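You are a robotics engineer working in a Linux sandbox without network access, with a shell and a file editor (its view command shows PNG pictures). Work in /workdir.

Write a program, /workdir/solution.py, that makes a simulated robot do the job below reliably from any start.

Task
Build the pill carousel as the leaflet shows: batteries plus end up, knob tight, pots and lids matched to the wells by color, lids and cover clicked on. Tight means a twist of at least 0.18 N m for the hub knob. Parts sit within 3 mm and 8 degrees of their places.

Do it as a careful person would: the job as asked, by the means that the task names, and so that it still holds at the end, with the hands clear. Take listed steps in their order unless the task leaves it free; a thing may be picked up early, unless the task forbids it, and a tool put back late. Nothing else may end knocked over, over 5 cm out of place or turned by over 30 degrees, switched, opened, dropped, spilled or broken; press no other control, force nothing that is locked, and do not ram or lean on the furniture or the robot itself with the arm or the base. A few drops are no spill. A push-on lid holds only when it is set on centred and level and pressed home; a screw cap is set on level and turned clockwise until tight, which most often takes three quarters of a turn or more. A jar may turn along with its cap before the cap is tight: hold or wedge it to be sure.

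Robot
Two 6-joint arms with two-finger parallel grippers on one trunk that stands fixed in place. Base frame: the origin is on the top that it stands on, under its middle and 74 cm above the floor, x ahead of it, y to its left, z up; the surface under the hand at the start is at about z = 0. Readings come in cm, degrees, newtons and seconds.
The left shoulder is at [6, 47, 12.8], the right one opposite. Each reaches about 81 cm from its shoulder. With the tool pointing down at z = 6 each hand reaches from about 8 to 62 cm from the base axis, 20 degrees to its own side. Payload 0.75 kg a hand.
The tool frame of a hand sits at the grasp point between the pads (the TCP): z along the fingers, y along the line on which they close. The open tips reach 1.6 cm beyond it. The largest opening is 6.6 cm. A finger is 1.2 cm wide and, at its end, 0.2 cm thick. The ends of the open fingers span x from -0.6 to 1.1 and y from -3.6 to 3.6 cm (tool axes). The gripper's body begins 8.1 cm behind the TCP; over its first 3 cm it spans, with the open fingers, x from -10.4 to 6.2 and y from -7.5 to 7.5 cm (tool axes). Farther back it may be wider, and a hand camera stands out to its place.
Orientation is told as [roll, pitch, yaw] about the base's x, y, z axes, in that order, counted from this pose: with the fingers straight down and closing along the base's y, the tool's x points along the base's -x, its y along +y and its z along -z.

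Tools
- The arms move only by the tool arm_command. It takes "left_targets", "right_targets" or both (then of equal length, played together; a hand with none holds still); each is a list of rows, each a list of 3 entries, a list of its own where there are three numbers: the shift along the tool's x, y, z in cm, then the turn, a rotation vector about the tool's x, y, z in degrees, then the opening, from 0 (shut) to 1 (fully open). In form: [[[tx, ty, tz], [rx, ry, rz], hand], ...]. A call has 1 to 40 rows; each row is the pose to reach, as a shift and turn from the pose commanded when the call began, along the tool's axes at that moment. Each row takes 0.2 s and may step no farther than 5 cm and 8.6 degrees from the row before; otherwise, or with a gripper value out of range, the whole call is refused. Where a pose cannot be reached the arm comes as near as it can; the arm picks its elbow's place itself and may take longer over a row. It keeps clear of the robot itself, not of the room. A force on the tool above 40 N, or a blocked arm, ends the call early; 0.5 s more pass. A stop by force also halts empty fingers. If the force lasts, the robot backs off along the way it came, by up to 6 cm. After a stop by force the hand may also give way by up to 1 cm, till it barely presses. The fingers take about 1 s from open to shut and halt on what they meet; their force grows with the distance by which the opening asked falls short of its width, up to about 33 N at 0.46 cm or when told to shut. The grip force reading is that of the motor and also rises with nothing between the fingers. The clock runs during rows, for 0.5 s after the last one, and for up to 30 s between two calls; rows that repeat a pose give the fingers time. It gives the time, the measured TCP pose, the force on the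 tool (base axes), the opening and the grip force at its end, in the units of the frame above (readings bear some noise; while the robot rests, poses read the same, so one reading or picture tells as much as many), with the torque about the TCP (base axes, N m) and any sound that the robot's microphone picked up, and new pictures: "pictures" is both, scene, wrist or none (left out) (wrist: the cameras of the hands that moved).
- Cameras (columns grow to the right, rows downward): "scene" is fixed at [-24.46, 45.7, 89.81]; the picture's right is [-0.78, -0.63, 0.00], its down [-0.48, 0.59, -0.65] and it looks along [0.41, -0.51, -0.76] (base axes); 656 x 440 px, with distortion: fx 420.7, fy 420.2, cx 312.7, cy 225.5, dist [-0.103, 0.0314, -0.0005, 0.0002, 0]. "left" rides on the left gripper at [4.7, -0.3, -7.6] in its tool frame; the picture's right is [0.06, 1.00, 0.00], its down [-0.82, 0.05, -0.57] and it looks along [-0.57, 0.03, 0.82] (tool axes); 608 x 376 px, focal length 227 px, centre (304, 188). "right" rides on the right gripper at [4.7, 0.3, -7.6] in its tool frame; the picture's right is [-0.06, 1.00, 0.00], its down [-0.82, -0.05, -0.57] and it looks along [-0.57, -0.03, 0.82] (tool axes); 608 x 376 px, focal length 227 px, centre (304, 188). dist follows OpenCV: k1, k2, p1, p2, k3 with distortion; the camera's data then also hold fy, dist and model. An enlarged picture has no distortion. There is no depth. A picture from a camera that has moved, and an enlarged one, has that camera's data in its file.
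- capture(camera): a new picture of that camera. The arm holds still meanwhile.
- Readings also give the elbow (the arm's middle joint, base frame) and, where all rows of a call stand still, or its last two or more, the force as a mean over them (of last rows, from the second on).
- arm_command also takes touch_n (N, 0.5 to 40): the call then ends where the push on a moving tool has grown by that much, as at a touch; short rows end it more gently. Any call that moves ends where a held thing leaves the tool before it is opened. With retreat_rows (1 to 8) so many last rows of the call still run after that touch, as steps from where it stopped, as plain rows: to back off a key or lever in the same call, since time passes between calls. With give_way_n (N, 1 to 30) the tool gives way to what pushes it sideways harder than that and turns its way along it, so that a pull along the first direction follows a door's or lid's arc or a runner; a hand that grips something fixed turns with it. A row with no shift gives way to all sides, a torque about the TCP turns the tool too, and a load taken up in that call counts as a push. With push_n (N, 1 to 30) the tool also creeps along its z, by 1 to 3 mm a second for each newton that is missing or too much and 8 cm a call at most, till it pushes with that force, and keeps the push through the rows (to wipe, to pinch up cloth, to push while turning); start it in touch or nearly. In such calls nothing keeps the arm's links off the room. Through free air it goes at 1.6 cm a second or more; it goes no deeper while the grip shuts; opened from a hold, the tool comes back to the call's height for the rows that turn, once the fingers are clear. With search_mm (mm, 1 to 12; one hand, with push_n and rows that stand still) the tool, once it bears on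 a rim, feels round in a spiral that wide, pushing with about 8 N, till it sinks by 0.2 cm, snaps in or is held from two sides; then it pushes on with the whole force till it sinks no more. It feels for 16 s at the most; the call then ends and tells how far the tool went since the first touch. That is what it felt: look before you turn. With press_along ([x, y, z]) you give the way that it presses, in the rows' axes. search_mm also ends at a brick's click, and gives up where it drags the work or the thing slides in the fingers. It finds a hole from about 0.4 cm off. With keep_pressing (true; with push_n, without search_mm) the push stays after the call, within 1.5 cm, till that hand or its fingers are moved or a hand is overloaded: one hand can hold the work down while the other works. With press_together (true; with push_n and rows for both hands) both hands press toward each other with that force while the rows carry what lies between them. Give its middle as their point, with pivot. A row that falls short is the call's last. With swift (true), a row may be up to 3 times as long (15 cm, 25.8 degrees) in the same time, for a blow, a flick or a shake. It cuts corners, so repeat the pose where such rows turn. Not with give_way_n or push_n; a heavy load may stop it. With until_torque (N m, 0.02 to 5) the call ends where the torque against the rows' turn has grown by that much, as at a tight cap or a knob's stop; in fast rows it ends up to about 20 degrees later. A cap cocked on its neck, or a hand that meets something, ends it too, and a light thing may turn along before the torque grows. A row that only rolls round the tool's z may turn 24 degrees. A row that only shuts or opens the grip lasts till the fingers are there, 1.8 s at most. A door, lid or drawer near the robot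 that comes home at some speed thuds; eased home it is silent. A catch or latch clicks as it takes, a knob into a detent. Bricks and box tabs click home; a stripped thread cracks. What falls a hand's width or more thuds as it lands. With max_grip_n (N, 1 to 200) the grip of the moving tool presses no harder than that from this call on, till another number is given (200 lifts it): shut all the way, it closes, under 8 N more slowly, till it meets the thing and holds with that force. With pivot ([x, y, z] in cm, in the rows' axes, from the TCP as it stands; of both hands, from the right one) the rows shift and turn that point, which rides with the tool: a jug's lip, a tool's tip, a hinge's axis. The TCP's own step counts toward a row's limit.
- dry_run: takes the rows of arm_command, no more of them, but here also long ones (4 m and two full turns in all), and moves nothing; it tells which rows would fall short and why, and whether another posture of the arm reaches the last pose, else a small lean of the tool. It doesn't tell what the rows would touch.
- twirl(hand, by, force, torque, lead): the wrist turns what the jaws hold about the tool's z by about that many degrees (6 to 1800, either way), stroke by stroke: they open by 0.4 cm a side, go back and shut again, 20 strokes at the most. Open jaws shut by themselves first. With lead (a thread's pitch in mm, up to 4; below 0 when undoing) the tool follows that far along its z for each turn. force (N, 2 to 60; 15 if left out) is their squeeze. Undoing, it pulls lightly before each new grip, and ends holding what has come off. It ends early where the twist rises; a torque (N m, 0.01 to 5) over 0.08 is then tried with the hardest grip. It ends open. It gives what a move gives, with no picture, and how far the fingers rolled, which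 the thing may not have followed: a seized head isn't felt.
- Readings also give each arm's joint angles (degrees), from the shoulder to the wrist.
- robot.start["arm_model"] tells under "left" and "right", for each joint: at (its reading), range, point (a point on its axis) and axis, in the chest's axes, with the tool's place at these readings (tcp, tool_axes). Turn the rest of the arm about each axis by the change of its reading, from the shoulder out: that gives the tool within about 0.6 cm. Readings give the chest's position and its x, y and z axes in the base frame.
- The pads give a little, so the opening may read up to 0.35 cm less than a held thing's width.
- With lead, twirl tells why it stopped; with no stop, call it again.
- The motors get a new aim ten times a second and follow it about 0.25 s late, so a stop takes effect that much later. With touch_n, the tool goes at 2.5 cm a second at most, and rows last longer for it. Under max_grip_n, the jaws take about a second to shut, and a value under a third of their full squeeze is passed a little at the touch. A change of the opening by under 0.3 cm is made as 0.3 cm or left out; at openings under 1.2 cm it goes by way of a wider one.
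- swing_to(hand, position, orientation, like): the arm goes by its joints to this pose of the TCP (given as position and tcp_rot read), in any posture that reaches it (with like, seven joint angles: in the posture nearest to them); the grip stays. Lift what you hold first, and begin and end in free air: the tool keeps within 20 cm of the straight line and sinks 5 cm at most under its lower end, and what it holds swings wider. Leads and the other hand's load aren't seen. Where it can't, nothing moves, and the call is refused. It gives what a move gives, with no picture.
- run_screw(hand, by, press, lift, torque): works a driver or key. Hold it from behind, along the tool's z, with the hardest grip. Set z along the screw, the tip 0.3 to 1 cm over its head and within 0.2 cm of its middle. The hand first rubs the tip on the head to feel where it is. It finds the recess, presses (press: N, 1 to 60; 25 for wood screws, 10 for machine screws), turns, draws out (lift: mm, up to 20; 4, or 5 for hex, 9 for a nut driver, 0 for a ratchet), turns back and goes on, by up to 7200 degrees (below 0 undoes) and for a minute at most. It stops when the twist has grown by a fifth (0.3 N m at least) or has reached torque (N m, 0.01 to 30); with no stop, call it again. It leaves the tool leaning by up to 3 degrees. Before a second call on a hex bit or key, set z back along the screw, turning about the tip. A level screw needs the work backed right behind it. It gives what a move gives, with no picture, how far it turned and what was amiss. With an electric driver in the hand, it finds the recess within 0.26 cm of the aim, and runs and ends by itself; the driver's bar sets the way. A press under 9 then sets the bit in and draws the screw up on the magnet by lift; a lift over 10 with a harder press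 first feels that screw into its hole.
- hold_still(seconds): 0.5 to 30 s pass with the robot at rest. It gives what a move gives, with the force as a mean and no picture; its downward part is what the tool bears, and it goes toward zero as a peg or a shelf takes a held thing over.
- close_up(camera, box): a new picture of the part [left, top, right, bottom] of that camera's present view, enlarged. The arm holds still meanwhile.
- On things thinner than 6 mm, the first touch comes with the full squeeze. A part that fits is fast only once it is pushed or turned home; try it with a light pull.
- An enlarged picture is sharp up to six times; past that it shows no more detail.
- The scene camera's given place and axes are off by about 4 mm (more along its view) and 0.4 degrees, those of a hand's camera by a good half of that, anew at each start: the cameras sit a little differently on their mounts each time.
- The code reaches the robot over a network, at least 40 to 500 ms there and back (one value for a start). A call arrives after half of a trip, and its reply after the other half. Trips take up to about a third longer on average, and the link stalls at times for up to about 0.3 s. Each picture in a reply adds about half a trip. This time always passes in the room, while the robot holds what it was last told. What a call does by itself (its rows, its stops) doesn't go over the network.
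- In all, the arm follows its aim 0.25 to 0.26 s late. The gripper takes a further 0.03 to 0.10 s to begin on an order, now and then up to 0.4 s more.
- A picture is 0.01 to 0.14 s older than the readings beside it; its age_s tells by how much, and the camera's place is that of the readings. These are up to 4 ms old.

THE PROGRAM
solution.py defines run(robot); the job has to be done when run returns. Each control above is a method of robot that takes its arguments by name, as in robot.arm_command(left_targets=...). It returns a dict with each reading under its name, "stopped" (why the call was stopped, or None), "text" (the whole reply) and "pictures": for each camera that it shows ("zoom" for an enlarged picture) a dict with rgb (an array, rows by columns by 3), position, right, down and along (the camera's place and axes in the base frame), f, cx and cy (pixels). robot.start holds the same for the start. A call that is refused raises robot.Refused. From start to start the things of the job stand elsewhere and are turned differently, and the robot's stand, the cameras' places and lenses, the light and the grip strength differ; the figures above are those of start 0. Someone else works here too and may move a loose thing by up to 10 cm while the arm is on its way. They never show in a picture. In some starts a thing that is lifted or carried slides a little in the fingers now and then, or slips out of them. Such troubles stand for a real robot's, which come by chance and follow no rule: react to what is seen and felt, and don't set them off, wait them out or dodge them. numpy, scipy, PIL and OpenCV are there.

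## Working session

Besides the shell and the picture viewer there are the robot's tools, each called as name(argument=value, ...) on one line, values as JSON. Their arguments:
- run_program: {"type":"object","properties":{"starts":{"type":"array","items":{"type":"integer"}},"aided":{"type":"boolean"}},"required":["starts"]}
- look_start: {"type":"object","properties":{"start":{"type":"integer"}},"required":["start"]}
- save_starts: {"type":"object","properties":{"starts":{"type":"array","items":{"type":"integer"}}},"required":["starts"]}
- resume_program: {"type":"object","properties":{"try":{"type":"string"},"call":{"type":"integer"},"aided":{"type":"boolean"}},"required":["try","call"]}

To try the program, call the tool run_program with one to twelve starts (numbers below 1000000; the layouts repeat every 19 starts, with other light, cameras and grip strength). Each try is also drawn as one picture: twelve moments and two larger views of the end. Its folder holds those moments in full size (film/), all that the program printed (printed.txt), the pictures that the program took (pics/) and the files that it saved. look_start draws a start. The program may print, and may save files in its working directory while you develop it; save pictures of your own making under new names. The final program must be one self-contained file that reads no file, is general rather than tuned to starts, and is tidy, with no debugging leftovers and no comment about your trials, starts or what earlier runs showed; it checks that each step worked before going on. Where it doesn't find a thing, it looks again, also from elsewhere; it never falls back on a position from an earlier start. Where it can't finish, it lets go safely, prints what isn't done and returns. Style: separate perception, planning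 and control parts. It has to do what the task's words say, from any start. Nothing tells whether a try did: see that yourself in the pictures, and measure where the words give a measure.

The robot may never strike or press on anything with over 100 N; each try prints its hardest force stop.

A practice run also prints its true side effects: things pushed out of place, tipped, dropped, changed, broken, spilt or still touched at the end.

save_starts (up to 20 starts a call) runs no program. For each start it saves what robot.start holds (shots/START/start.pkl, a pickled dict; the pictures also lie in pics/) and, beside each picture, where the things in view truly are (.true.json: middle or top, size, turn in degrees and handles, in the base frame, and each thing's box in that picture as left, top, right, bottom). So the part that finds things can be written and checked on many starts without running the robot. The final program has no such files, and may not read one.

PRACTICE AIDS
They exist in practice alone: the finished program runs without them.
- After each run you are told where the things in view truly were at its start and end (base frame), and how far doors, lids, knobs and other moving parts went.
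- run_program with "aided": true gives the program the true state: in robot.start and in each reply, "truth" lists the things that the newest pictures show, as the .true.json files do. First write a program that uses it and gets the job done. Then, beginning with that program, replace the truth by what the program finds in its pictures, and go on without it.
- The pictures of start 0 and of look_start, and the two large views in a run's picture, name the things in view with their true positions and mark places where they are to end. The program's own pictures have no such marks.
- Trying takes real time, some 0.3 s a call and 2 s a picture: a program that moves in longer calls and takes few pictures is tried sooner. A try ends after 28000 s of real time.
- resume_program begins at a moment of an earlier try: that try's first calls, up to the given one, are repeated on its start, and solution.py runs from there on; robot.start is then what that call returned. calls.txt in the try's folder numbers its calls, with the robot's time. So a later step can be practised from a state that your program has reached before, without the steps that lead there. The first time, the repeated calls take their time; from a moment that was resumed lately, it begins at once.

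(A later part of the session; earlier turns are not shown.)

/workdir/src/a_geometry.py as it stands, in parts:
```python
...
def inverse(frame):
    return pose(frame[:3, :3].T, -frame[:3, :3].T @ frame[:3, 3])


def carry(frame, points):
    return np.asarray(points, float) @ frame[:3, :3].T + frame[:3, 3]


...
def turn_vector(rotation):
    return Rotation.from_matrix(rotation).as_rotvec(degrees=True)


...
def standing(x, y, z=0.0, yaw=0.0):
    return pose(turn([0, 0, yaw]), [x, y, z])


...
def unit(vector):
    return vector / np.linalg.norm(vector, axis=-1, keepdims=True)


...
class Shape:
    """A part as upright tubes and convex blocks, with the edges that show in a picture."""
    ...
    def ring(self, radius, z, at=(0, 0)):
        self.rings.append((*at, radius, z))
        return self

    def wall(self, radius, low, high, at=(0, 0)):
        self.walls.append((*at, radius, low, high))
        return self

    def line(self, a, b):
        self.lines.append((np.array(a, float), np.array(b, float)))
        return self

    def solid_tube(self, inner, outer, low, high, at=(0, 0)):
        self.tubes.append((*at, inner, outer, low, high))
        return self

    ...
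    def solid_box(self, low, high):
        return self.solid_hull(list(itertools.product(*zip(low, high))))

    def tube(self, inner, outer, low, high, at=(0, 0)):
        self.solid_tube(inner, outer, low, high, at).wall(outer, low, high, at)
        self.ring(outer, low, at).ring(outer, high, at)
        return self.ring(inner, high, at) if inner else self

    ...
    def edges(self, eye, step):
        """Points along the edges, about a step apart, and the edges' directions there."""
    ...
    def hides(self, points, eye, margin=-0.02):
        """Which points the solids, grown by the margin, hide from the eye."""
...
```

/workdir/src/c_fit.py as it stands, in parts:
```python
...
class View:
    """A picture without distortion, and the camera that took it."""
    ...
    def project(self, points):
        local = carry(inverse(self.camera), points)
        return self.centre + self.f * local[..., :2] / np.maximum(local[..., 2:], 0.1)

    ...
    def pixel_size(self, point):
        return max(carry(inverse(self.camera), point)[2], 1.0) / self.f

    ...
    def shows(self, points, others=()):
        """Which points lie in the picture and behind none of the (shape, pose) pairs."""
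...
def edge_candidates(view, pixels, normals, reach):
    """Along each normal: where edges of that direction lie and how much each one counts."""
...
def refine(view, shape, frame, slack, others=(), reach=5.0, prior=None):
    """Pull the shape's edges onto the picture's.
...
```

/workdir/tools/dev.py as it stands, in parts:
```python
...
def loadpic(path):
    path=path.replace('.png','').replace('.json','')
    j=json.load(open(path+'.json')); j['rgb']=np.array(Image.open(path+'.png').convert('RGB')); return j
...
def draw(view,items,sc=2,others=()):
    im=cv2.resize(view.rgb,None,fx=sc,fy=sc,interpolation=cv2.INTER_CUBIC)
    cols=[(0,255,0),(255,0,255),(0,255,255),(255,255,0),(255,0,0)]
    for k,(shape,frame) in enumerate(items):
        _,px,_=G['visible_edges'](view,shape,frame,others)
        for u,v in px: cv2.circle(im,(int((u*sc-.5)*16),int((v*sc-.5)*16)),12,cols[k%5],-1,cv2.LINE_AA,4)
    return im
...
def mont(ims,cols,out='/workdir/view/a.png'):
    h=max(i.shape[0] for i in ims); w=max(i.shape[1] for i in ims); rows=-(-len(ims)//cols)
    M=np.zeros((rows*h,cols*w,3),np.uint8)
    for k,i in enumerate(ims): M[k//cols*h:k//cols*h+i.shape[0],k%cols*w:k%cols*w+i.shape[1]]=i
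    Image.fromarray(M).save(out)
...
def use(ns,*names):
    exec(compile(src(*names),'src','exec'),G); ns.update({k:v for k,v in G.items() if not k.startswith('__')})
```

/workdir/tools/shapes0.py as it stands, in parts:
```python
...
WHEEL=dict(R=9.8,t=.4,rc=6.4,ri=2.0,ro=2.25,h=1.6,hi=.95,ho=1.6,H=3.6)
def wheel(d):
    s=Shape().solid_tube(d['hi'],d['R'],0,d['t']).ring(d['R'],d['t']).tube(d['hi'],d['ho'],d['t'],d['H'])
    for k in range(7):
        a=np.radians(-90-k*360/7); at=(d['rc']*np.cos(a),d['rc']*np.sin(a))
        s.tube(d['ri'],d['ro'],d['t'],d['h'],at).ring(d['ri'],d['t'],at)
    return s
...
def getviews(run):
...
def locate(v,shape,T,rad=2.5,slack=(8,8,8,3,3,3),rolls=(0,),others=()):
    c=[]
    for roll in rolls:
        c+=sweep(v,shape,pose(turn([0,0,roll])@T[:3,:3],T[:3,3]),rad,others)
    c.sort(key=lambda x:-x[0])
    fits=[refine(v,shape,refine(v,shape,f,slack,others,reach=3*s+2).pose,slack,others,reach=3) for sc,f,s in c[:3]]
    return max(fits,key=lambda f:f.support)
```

View /workdir/view/a.png

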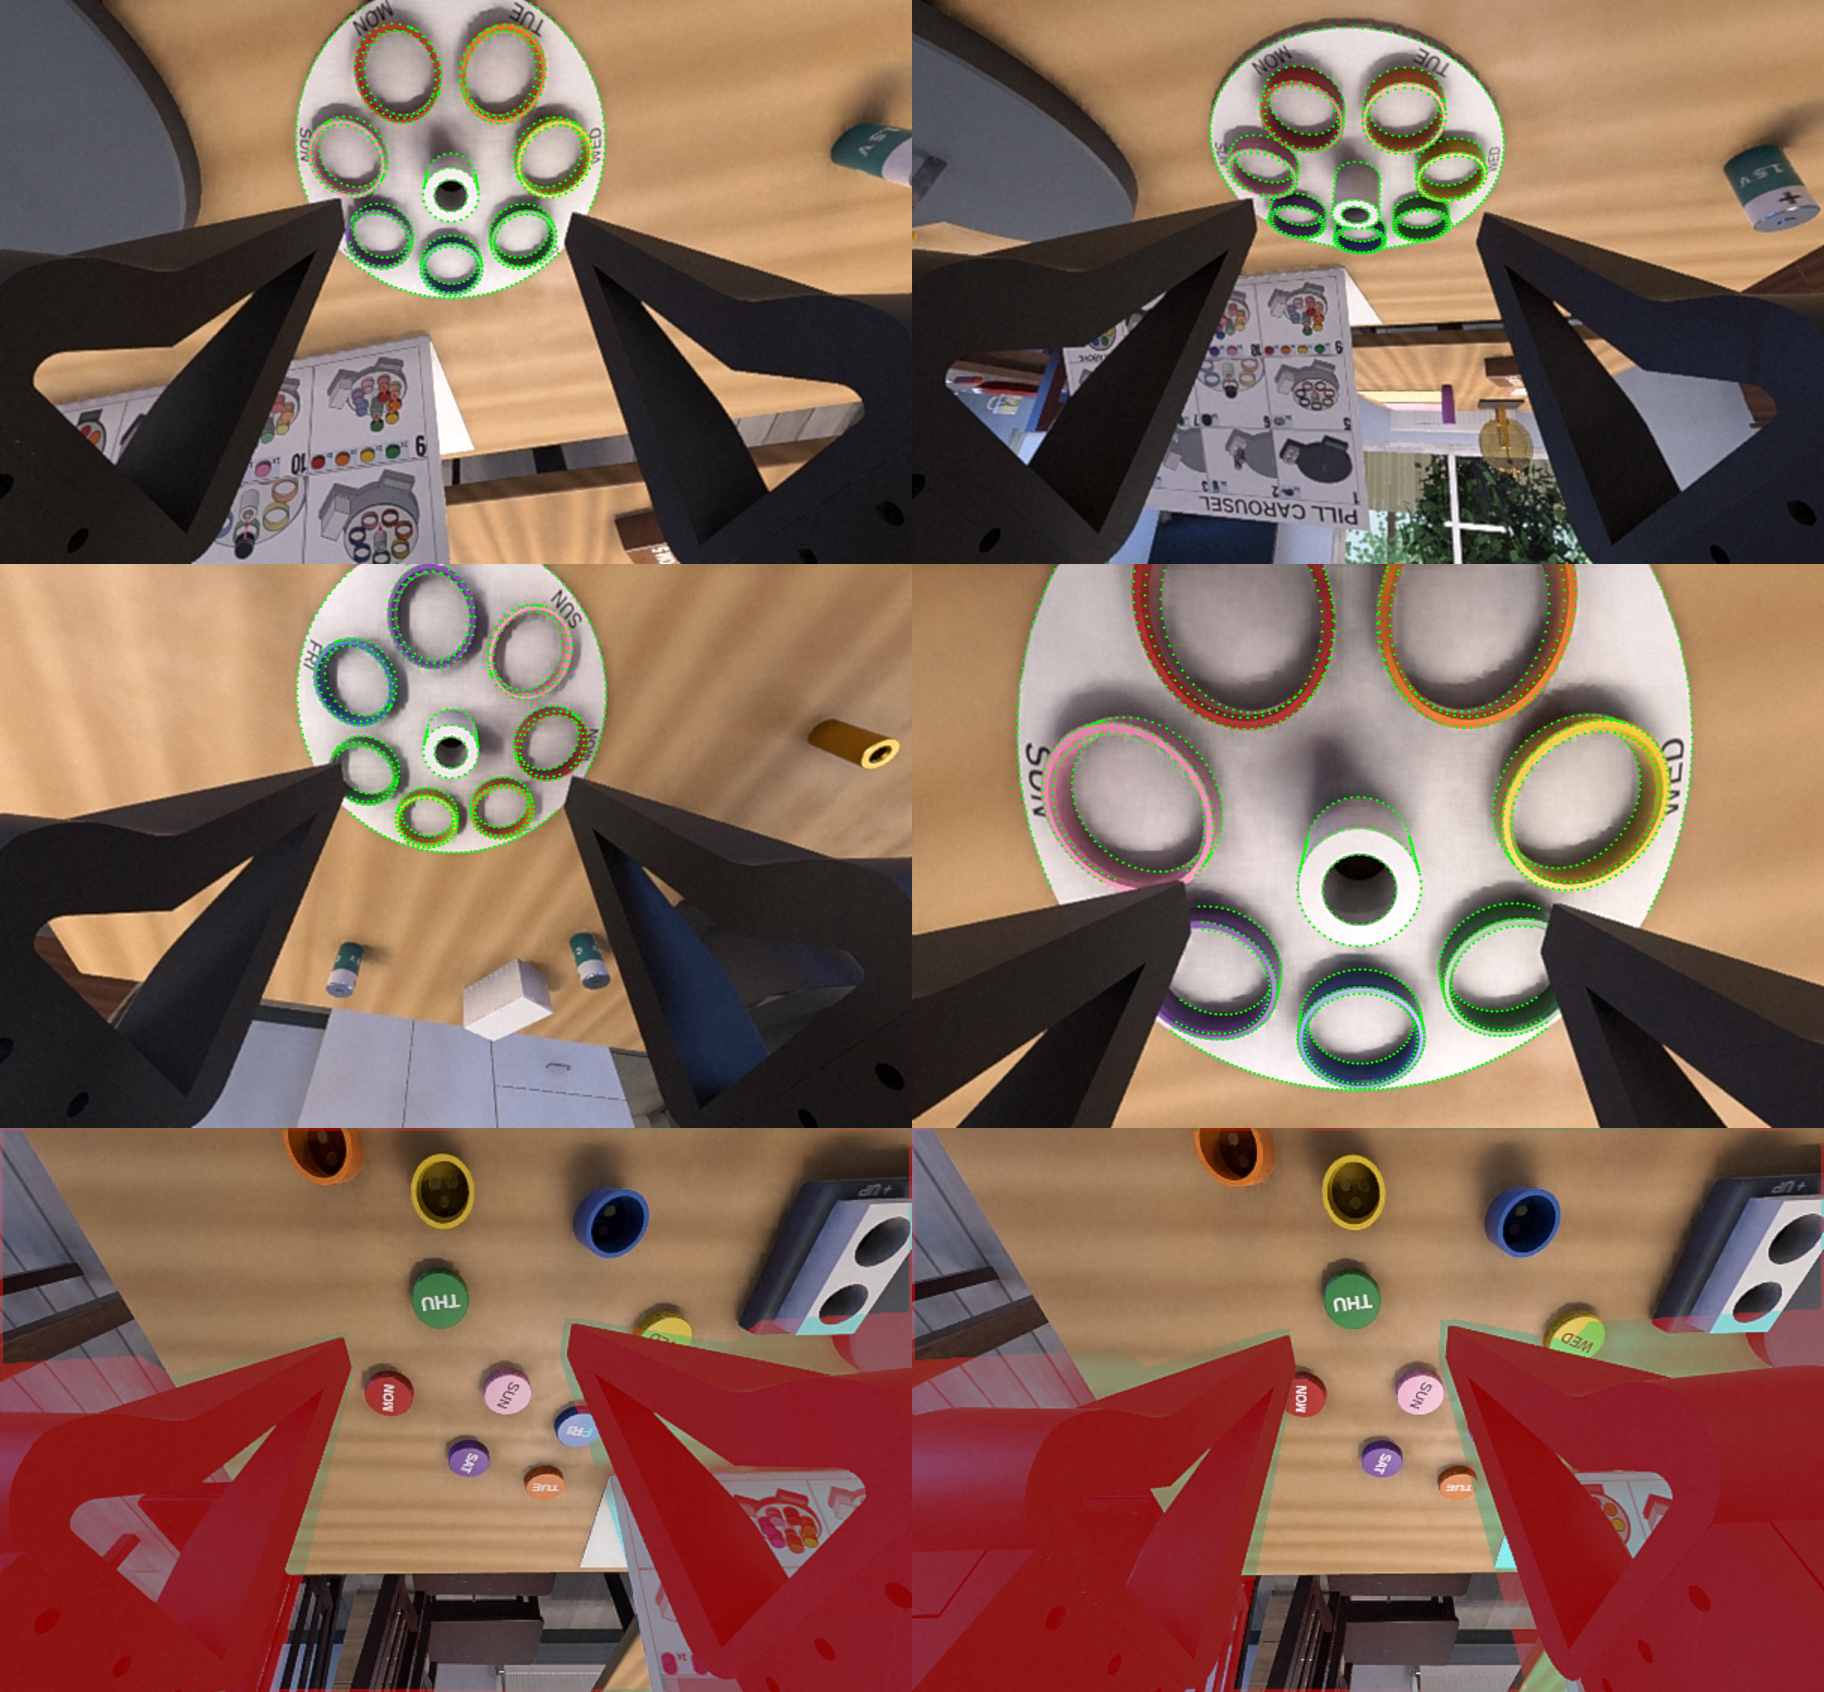

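```bash
cd /workdir/tools; cat >> shapes0.py <<'EOF'
def bundle(items,make,d,free,iters=4,slack=(8,8,8,3,3,3),reach=3):
    """items: list of [view, pose]; refines dims d[free]"""
    d=dict(d)
    for it in range(iters):
        S=make(d); H=np.zeros((len(free),)*2); g=np.zeros(len(free)); sup=[]
        for item in items:
            v=item[0]; f=refine(v,S,item[1],slack,reach=reach); T=item[1]=f.pose; sup.append(f.support)
            eye=carry(inverse(T),v.eye); step=3*v.pixel_size(T[:3,3])
            loc,al=S.edges(eye,step); keep=~S.hides(loc,eye)&v.shows(carry(T,loc))
            P=carry(T,loc[keep]); px=v.project(P); t=unit(v.project(carry(T,loc[keep]+.01*al[keep]))-px); n=np.c_[-t[:,1],t[:,0]]
            off,w=edge_candidates(v,px,n,4); wd=2.0 if it<iters-2 else .9
            lk=w*np.exp(-.5*(off/wd)**2); tot=lk.sum(1); miss=(lk*off).sum(1)/np.maximum(tot,1e-9); tr=w.max(1)*tot/(tot+.15)
            pull=np.stack([((v.project(P+1e-3*a)-px)*n).sum(1) for a in np.eye(3)],1)/1e-3
            Jp=np.c_[np.radians(np.cross(P-T[:3,3],pull)),pull]; Jd=[]
            for k in free:
                e=dict(d); e[k]+=1e-6; l2,_=make(e).edges(eye,step)
                Jd.append(((v.project(carry(T,l2[keep]))-px)*n).sum(1)/1e-6 if len(l2)==len(loc) else 0*miss)
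            Jd=np.array(Jd).T; A=Jp.T@(Jp*tr[:,None])+np.diag(1/np.square(slack)); B=Jp.T@(Jd*tr[:,None])
            H+=Jd.T@(Jd*tr[:,None])-B.T@np.linalg.solve(A,B); g+=Jd.T@(tr*miss)-B.T@np.linalg.solve(A,Jp.T@(tr*miss))
        H+=np.eye(len(free))*4
        s=np.linalg.solve(H,g)
        for k,x in zip(free,s): d[k]+=x
    sd=np.sqrt(np.diag(np.linalg.inv(H)))*.5
    print('support',np.array(sup)); print(' '.join(f'{k}={d[k]:.3f}({e:.3f})' for k,e in zip(free,sd)))
    return d
BASE=dict(R=10.4,Rb=10.2,zb=1.8,zt=2.0,hx0=12.0,hx1=16.0,hy=4.0,hz=4.2,bx=14.0,by=1.95,br=1.4,pr=.4,pz=6.8,pz0=6.0,dx0=-3.6,dx1=0.9,dy0=-12.9,dy1=-11.1,px=16.6,py=5.0,tx=4.4,ty=-13.4)
def base(d):
    s=Shape().solid_tube(0,d['R'],0,d['zb']).solid_tube(0,d['Rb'],0,d['zt']).ring(d['R'],d['zb']).ring(d['Rb'],d['zt']).ring(d['R'],0)
    s.solid_box([8,-d['py'],0],[d['px'],d['py'],d['zt']]).solid_box([-d['tx'],d['ty'],0],[d['tx'],-8,d['zt']])
    s.box([d['hx0'],-d['hy'],d['zt']],[d['hx1'],d['hy'],d['hz']])
    for y in(-1,1): s.ring(d['br'],d['hz'],(d['bx'],y*d['by']))
    s.solid_tube(0,d['pr'],d['zt'],d['pz']).wall(d['pr'],d['zt'],d['pz']).ring(d['pr'],d['zt'])
    for y in(d['dy0'],d['dy1']): s.line([d['dx0']+.3,y,d['zt']],[d['dx1']-.3,y,d['zt']])
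    for x in(d['dx0'],d['dx1']): s.line([x,d['dy0']+.3,d['zt']],[x,d['dy1']-.3,d['zt']])
    return s
def basepose(c,yaw): return standing(c[0],c[1],0,yaw)@standing(-3.1,1.5)
EOF
cat > t2.py <<'EOF'
from dev import *
use(globals(),'a','c'); exec(open('shapes0.py').read())
V=getviews('/workdir/runs/004_start14'); W=standing(40.8,33.4,0,-78); S=wheel(WHEEL); ims=[]
N={v.name[:3]:v for v in V}
items=[[v,locate(v,S,W,rolls=(-3,)).pose] for v in V[:21:3]+[N['033']]]
z=View(loadpic('/workdir/runs/002_start0/pics/005_zoom')); items.append([z,locate(z,S,standing(32.5,27.1,0,-80),slack=(.5,.5,.5,1,1,1)).pose])
bundle(items,wheel,WHEEL,['t','rc','ri','ro','h','hi','ho'],5)
S=base(BASE); B=basepose([29.9,5.8],-90)
items=[[N[k],locate(N[k],S,B,rolls=(-4,0,4)).pose] for k in ['060','061','063','064','068','071','072','073','075','076','080','084']]
z=View(loadpic('/workdir/runs/002_start0/pics/004_zoom')); items.append([z,locate(z,S,basepose([24.3,.3],-89),slack=(.5,.5,.5,1,1,1)).pose])
d=bundle(items,base,BASE,['Rb','zb','zt','hx0','hx1','hy','hz','bx','by','br','pr','dx0','dx1','dy0','dy1'],10,reach=4)
S=base(d)
mont([draw(v,[(S,T)],1.5) for v,T in [items[i] for i in (0,4,6,10,11,12)]],2)
for v,T in items: print(v.name if hasattr(v,'name') else '',T[:3,3],turn_vector(T[:3,:3]@B[:3,:3].T))
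EOF
python3 t2.py
```

```text
support [0.72 0.77 0.73 0.74 0.74 0.74 0.74 0.73 0.8 ]
t=0.342(0.005) rc=6.402(0.001) ri=2.029(0.001) ro=2.254(0.001) h=1.604(0.005) hi=0.950(0.002) ho=1.577(0.001)
support [0.66 0.67 0.69 0.64 0.6  0.75 0.81 0.74 0.68 0.71 0.77 0.82 0.67]
Rb=10.404(0.002) zb=2.222(0.008) zt=2.214(0.008) hx0=11.848(0.003) hx1=15.883(0.003) hy=4.048(0.002) hz=4.430(0.009) bx=13.864(0.003) by=1.927(0.002) br=1.385(0.001) pr=0.394(0.002) dx0=-3.970(0.013) dx1=0.506(0.011) dy0=-13.041(0.007) dy1=-11.054(0.006)
060_left [31.04  8.31 -0.17] [-0.34  0.93 -2.6 ]
061_left [31.27  8.37  0.01] [-0.35  0.18 -2.22]
063_left [31.04  8.25 -0.29] [-0.77 -0.33 -1.93]
064_left [31.08  8.37 -0.18] [-0.64  0.06 -2.53]
068_zoom [31.26  8.46  0.03] [-0.26 -0.1  -2.38]
071_right [31.83  9.   -0.36] [-0.46  0.42 -1.29]
072_right [31.84  9.21 -0.35] [-0.18  0.75 -1.08]
073_right [31.82  8.7  -0.45] [-0.91  0.18 -1.49]
075_right [31.66  8.94 -0.42] [-0.74  0.21 -1.08]
076_right [31.87  8.87 -0.32] [-0.33  0.41 -1.38]
080_zoom [31.77  9.07 -0.24] [-0.15  0.2  -1.16]
084_zoom [32.06  9.19 -0.08] [ 0.28  0.47 -1.16]
 [26.55  2.17 -1.35] [ 0.06 -0.3   1.93]
```

View /workdir/view/a.png

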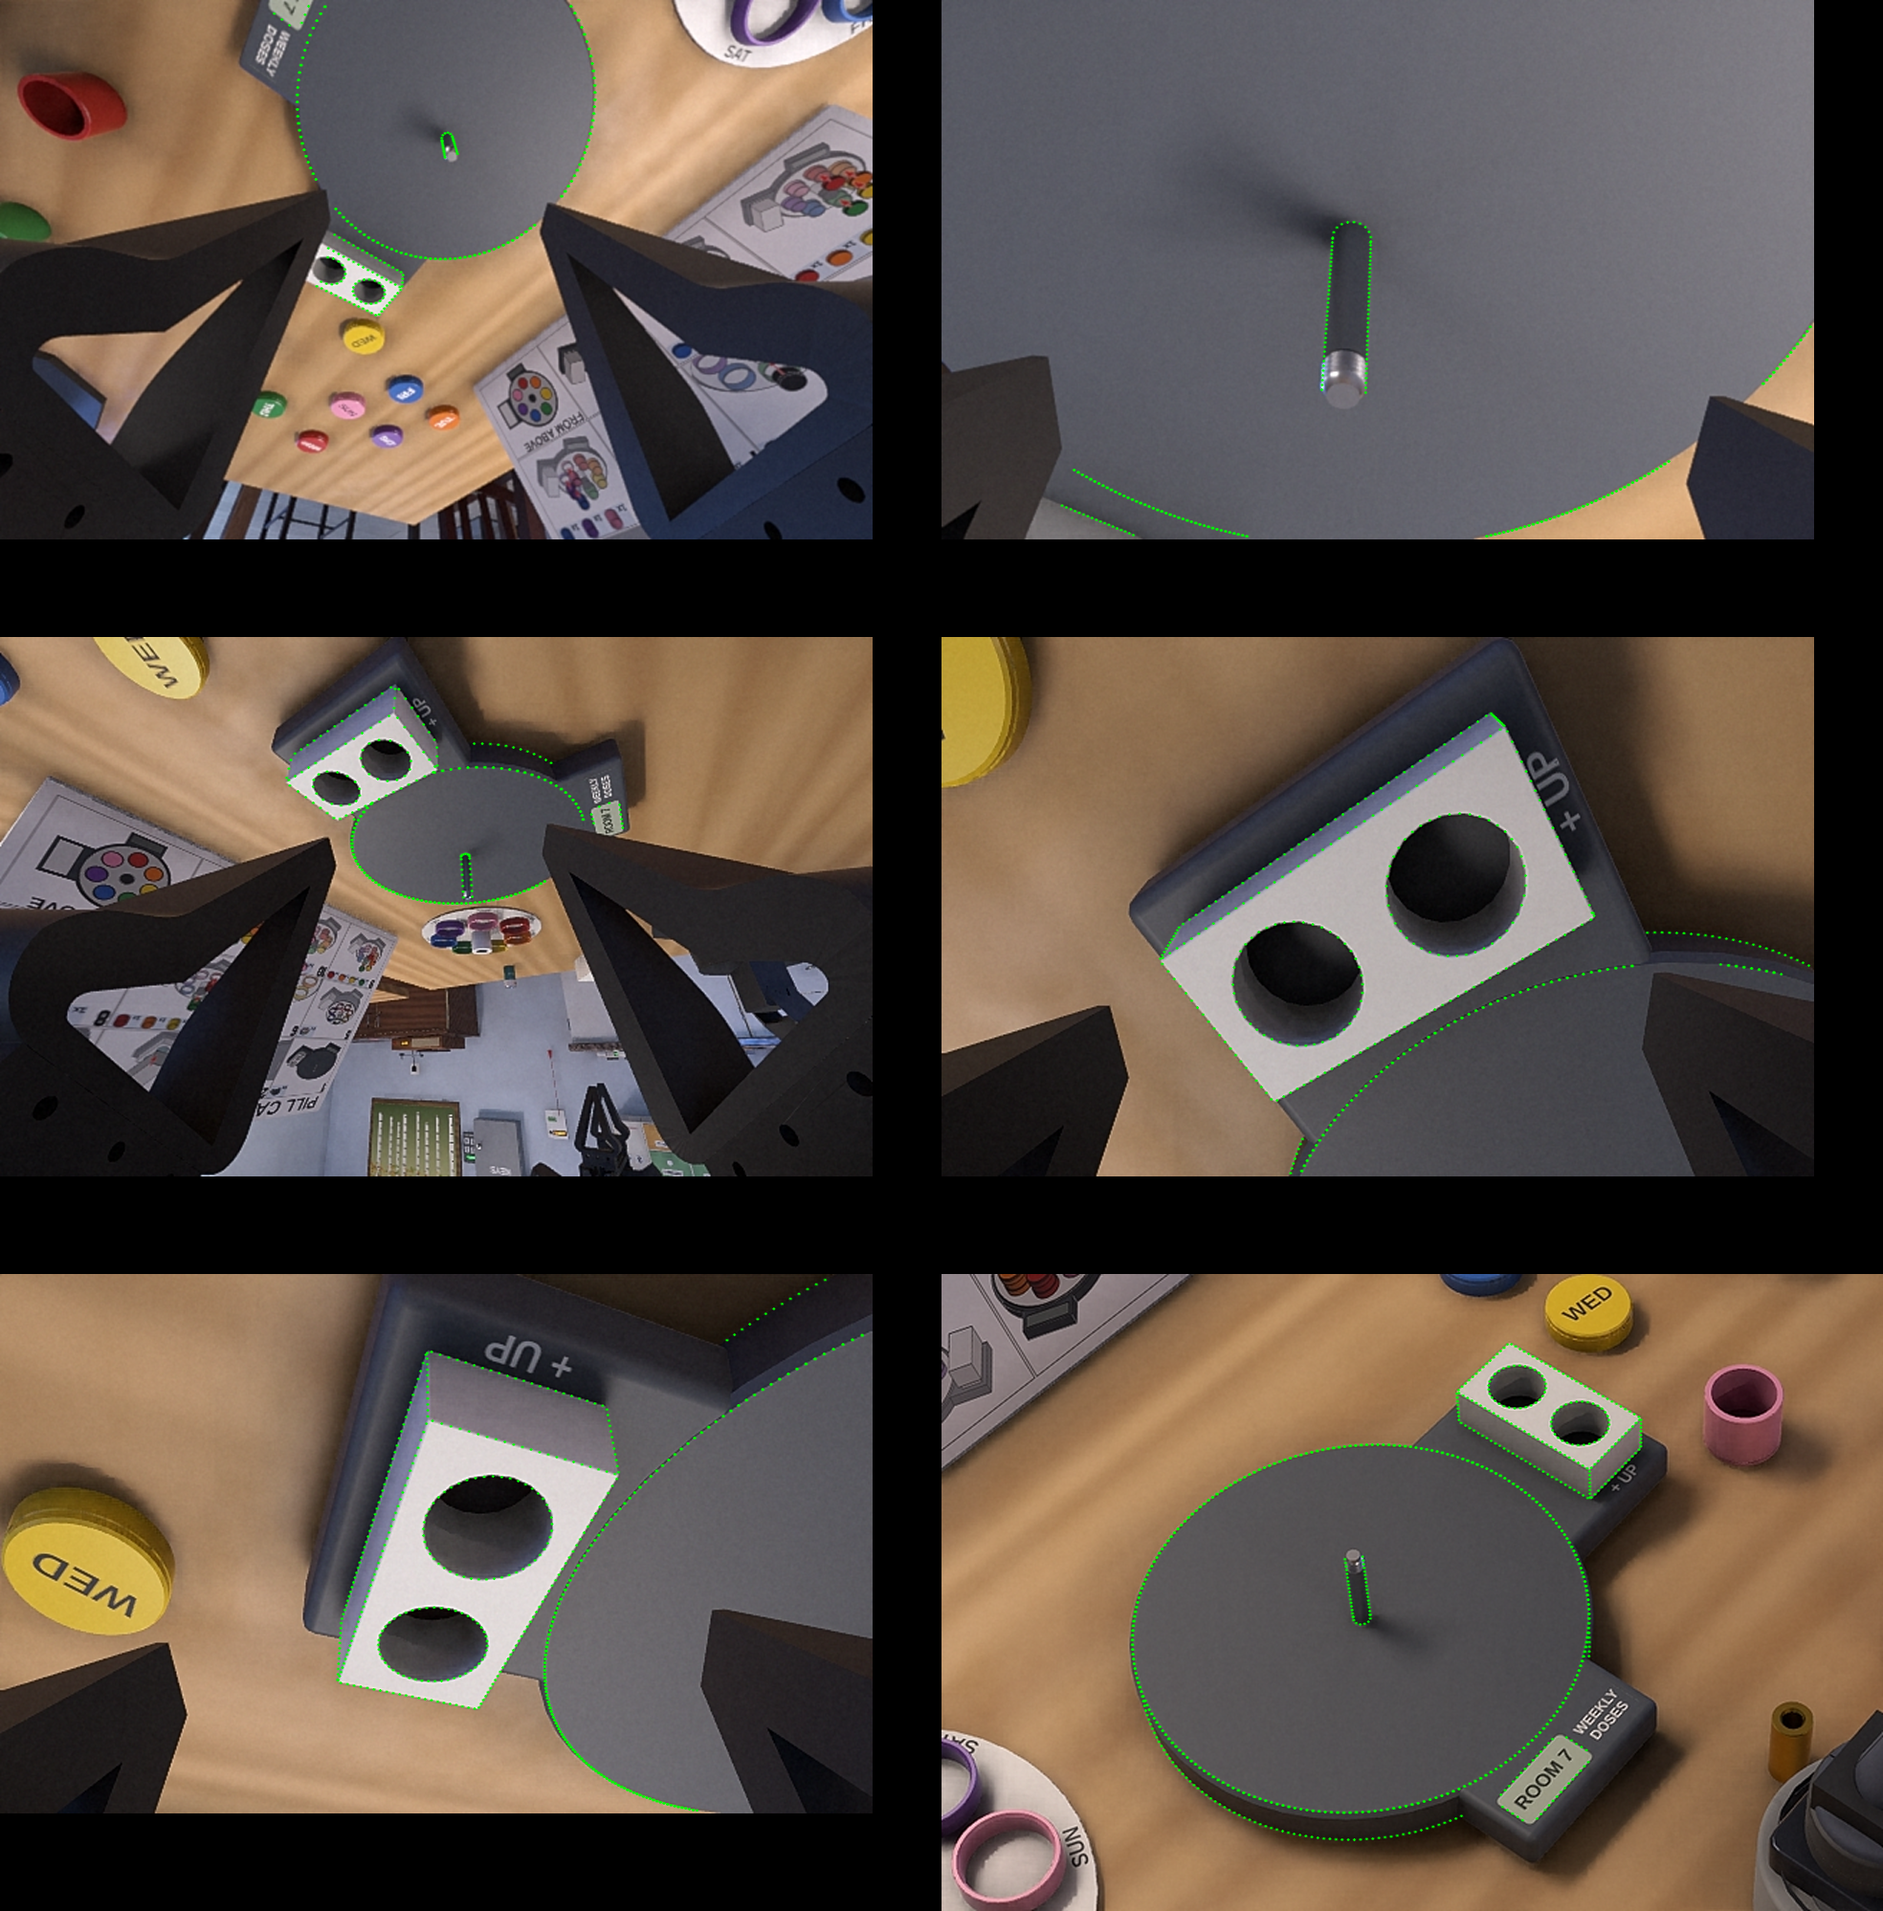

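```bash
cd /workdir/tools; cat > t3.py <<'EOF'
from dev import *
use(globals(),'a','c'); exec(open('shapes0.py').read())
V=getviews('/workdir/runs/004_start14'); N={v.name[:3]:v for v in V}
BASE.update(R=10.3,Rb=10.1,zb=1.8,zt=2.0,hx0=11.7,hx1=15.7,hz=4.2,bx=13.7,by=1.9,br=1.37,dx0=-3.92,dx1=.5,dy0=-12.9,dy1=-10.92)
S=base(BASE); B=standing(29.9,5.8,0,-90)@standing(-3.2,1.6)
items=[[N[k],locate(N[k],S,B,rolls=(-4,0,4)).pose] for k in ['060','061','063','064','068','071','072','073','075','076','080','084']]
z=View(loadpic('/workdir/runs/002_start0/pics/004_zoom')); items.append([z,locate(z,S,basepose([24.3,.3],-89),slack=(.5,.5,.5,1,1,1)).pose])
d=bundle(items,base,BASE,['R','Rb','zb','hx0','hx1','hz','bx','by','br','pr','dx0','dx1','dy0','dy1'],8,reach=3)
print(np.array([T[:3,3] for v,T in items]).T, B[:3,3])
ims=[]
def crop(v,S,T,w=100,sc=3):
    im=draw(v,[(S,T)],sc); c=(v.project(carry(T,[0,0,1.5]))*sc).astype(int); w*=sc
    im=np.pad(im,((w,w),(w,w),(0,0))); return im[c[1]:c[1]+2*w,c[0]:c[0]+2*w]
def go(make,d,free,its,rolls=(0,),w=110):
    items=[[N[k],locate(N[k],make(d),T,rolls=rolls).pose] for k,T in its]
    d=bundle(items,make,d,free,8,reach=4)
    for v,T in items: print('  ',v.name,T[:3,3],turn_vector(T[:3,:3]))
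    for v,T in items[-2:]: ims.append(crop(v,make(d),T,w,2))
    return d
go(lambda d:Shape().solid_tube(0,1.3,0,d['h']).wall(1.3,0,d['h']).ring(1.3,0).ring(1.3,d['band']).ring(1.3,d['h']).ring(d['rt'],d['h']+.05).ring(d['rn'],5.0),dict(h=4.8,band=3.3,rt=1.25,rn=.35),['h','band','rt','rn'],[('037',standing(45,58.6)),('040',standing(45,58.6))])
go(lambda d:Shape().tube(d['ri'],.9,0,d['h']).ring(d['rb'],d['h']-d['c']),dict(ri=.56,h=3.8,rb=.45,c=.1),['ri','h','rb'],[('052',standing(17.1,26.7)),('055',standing(17.1,26.7))])
go(lambda d:Shape().tube(d['ri'],1.9,0,d['h']).ring(d['ri'],d['fl']),dict(ri=1.65,h=3.4,fl=.2),['ri','h','fl'],[('087',standing(26.2,-31.2)),('091',standing(26.2,-31.2))],w=125)
go(lambda d:Shape().tube(0,2.25,0,d['h']).ring(d['rt'],d['ht']).solid_tube(0,d['rt'],0,d['ht']),dict(h=1.15,rt=2.15,ht=1.25),['h','rt'],[('094',standing(42.1,-37.2)),('098',standing(42.1,-37.2))],w=135)
go(lambda d:Shape().box([-d['a'],-d['b'],0],[d['a'],d['b'],d['h']]),dict(a=2.3,b=4.3,h=4.8),['a','h'],[('044',standing(27,59.1,0,-30)),('048',standing(27,59.1,0,-30))],rolls=range(0,180,5),w=135)
go(lambda d:Shape().tube(0,d['r'],0,d['h']),dict(r=1.7,h=1.8),['h'],[('059',standing(23.7,35.3))])
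mont(ims,4)
EOF
python3 t3.py
```

```text
support [0.69 0.71 0.69 0.69 0.61 0.77 0.82 0.76 0.71 0.75 0.74 0.82 0.68]
R=10.362(0.007) Rb=10.276(0.007) zb=1.624(0.006) hx0=11.702(0.008) hx1=15.686(0.009) hz=4.192(0.005) bx=13.692(0.009) by=1.905(0.002) br=1.369(0.001) pr=0.388(0.002) dx0=-3.920(0.013) dx1=0.499(0.011) dy0=-12.883(0.010) dy1=-10.922(0.009)
[[31.02 31.19 30.95 31.09 31.19 31.72 31.7  31.74 31.67 31.72 31.64 31.9  25.84]
 [ 8.36  8.48  8.27  8.43  8.59  8.78  8.92  8.53  8.72  8.74  8.83  8.97  2.8 ]
 [ 0.29  0.44  0.21  0.31  0.45  0.1   0.07  0.12  0.07  0.14  0.15  0.33  0.1 ]] [31.5  9.   0. ]
support [0.59 0.56]
h=4.761(0.008) band=3.214(0.007) rt=1.279(0.001) rn=0.380(0.005)
   037_zoom [45.25 58.28 -0.15] [-0.83 -1.47 -0.06]
   040_zoom [45.61 58.51 -0.23] [ 0.06  0.23 -7.71]
support [0.71 0.74]
ri=0.541(0.001) h=3.778(0.019) rb=0.438(0.002)
   052_zoom [16.61 26.28 -0.08] [-1.1   0.54 -0.57]
   055_zoom [16.64 26.23 -0.04] [-0.68 -0.44 -1.06]
support [0.83 0.81]
ri=1.608(0.001) h=3.211(0.006) fl=0.264(0.009)
   087_zoom [ 26.17 -31.3   -0.12] [-0.61  0.92 -1.43]
   091_zoom [ 26.39 -31.25  -0.08] [-0.02  0.97  1.21]
support [0.74 0.59]
h=1.085(0.003) rt=2.210(0.001)
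   094_zoom [ 42.12 -37.24  -0.41] [ 0.46 -2.22  2.2 ]
   098_zoom [ 42.29 -37.09  -0.5 ] [ 0.65 -0.14 26.45]
support [0.92 0.9 ]
a=2.328(0.003) h=4.339(0.019)
   044_zoom [27.64 59.67  0.33] [ -0.82  -0.81 -29.02]
   048_zoom [27.52 60.3   0.53] [  0.9   -0.28 -28.56]
support [0.63]
h=1.527(0.018)
   059_zoom [23.94 35.6  -0.08] [-2.17 -3.47  0.81]
```

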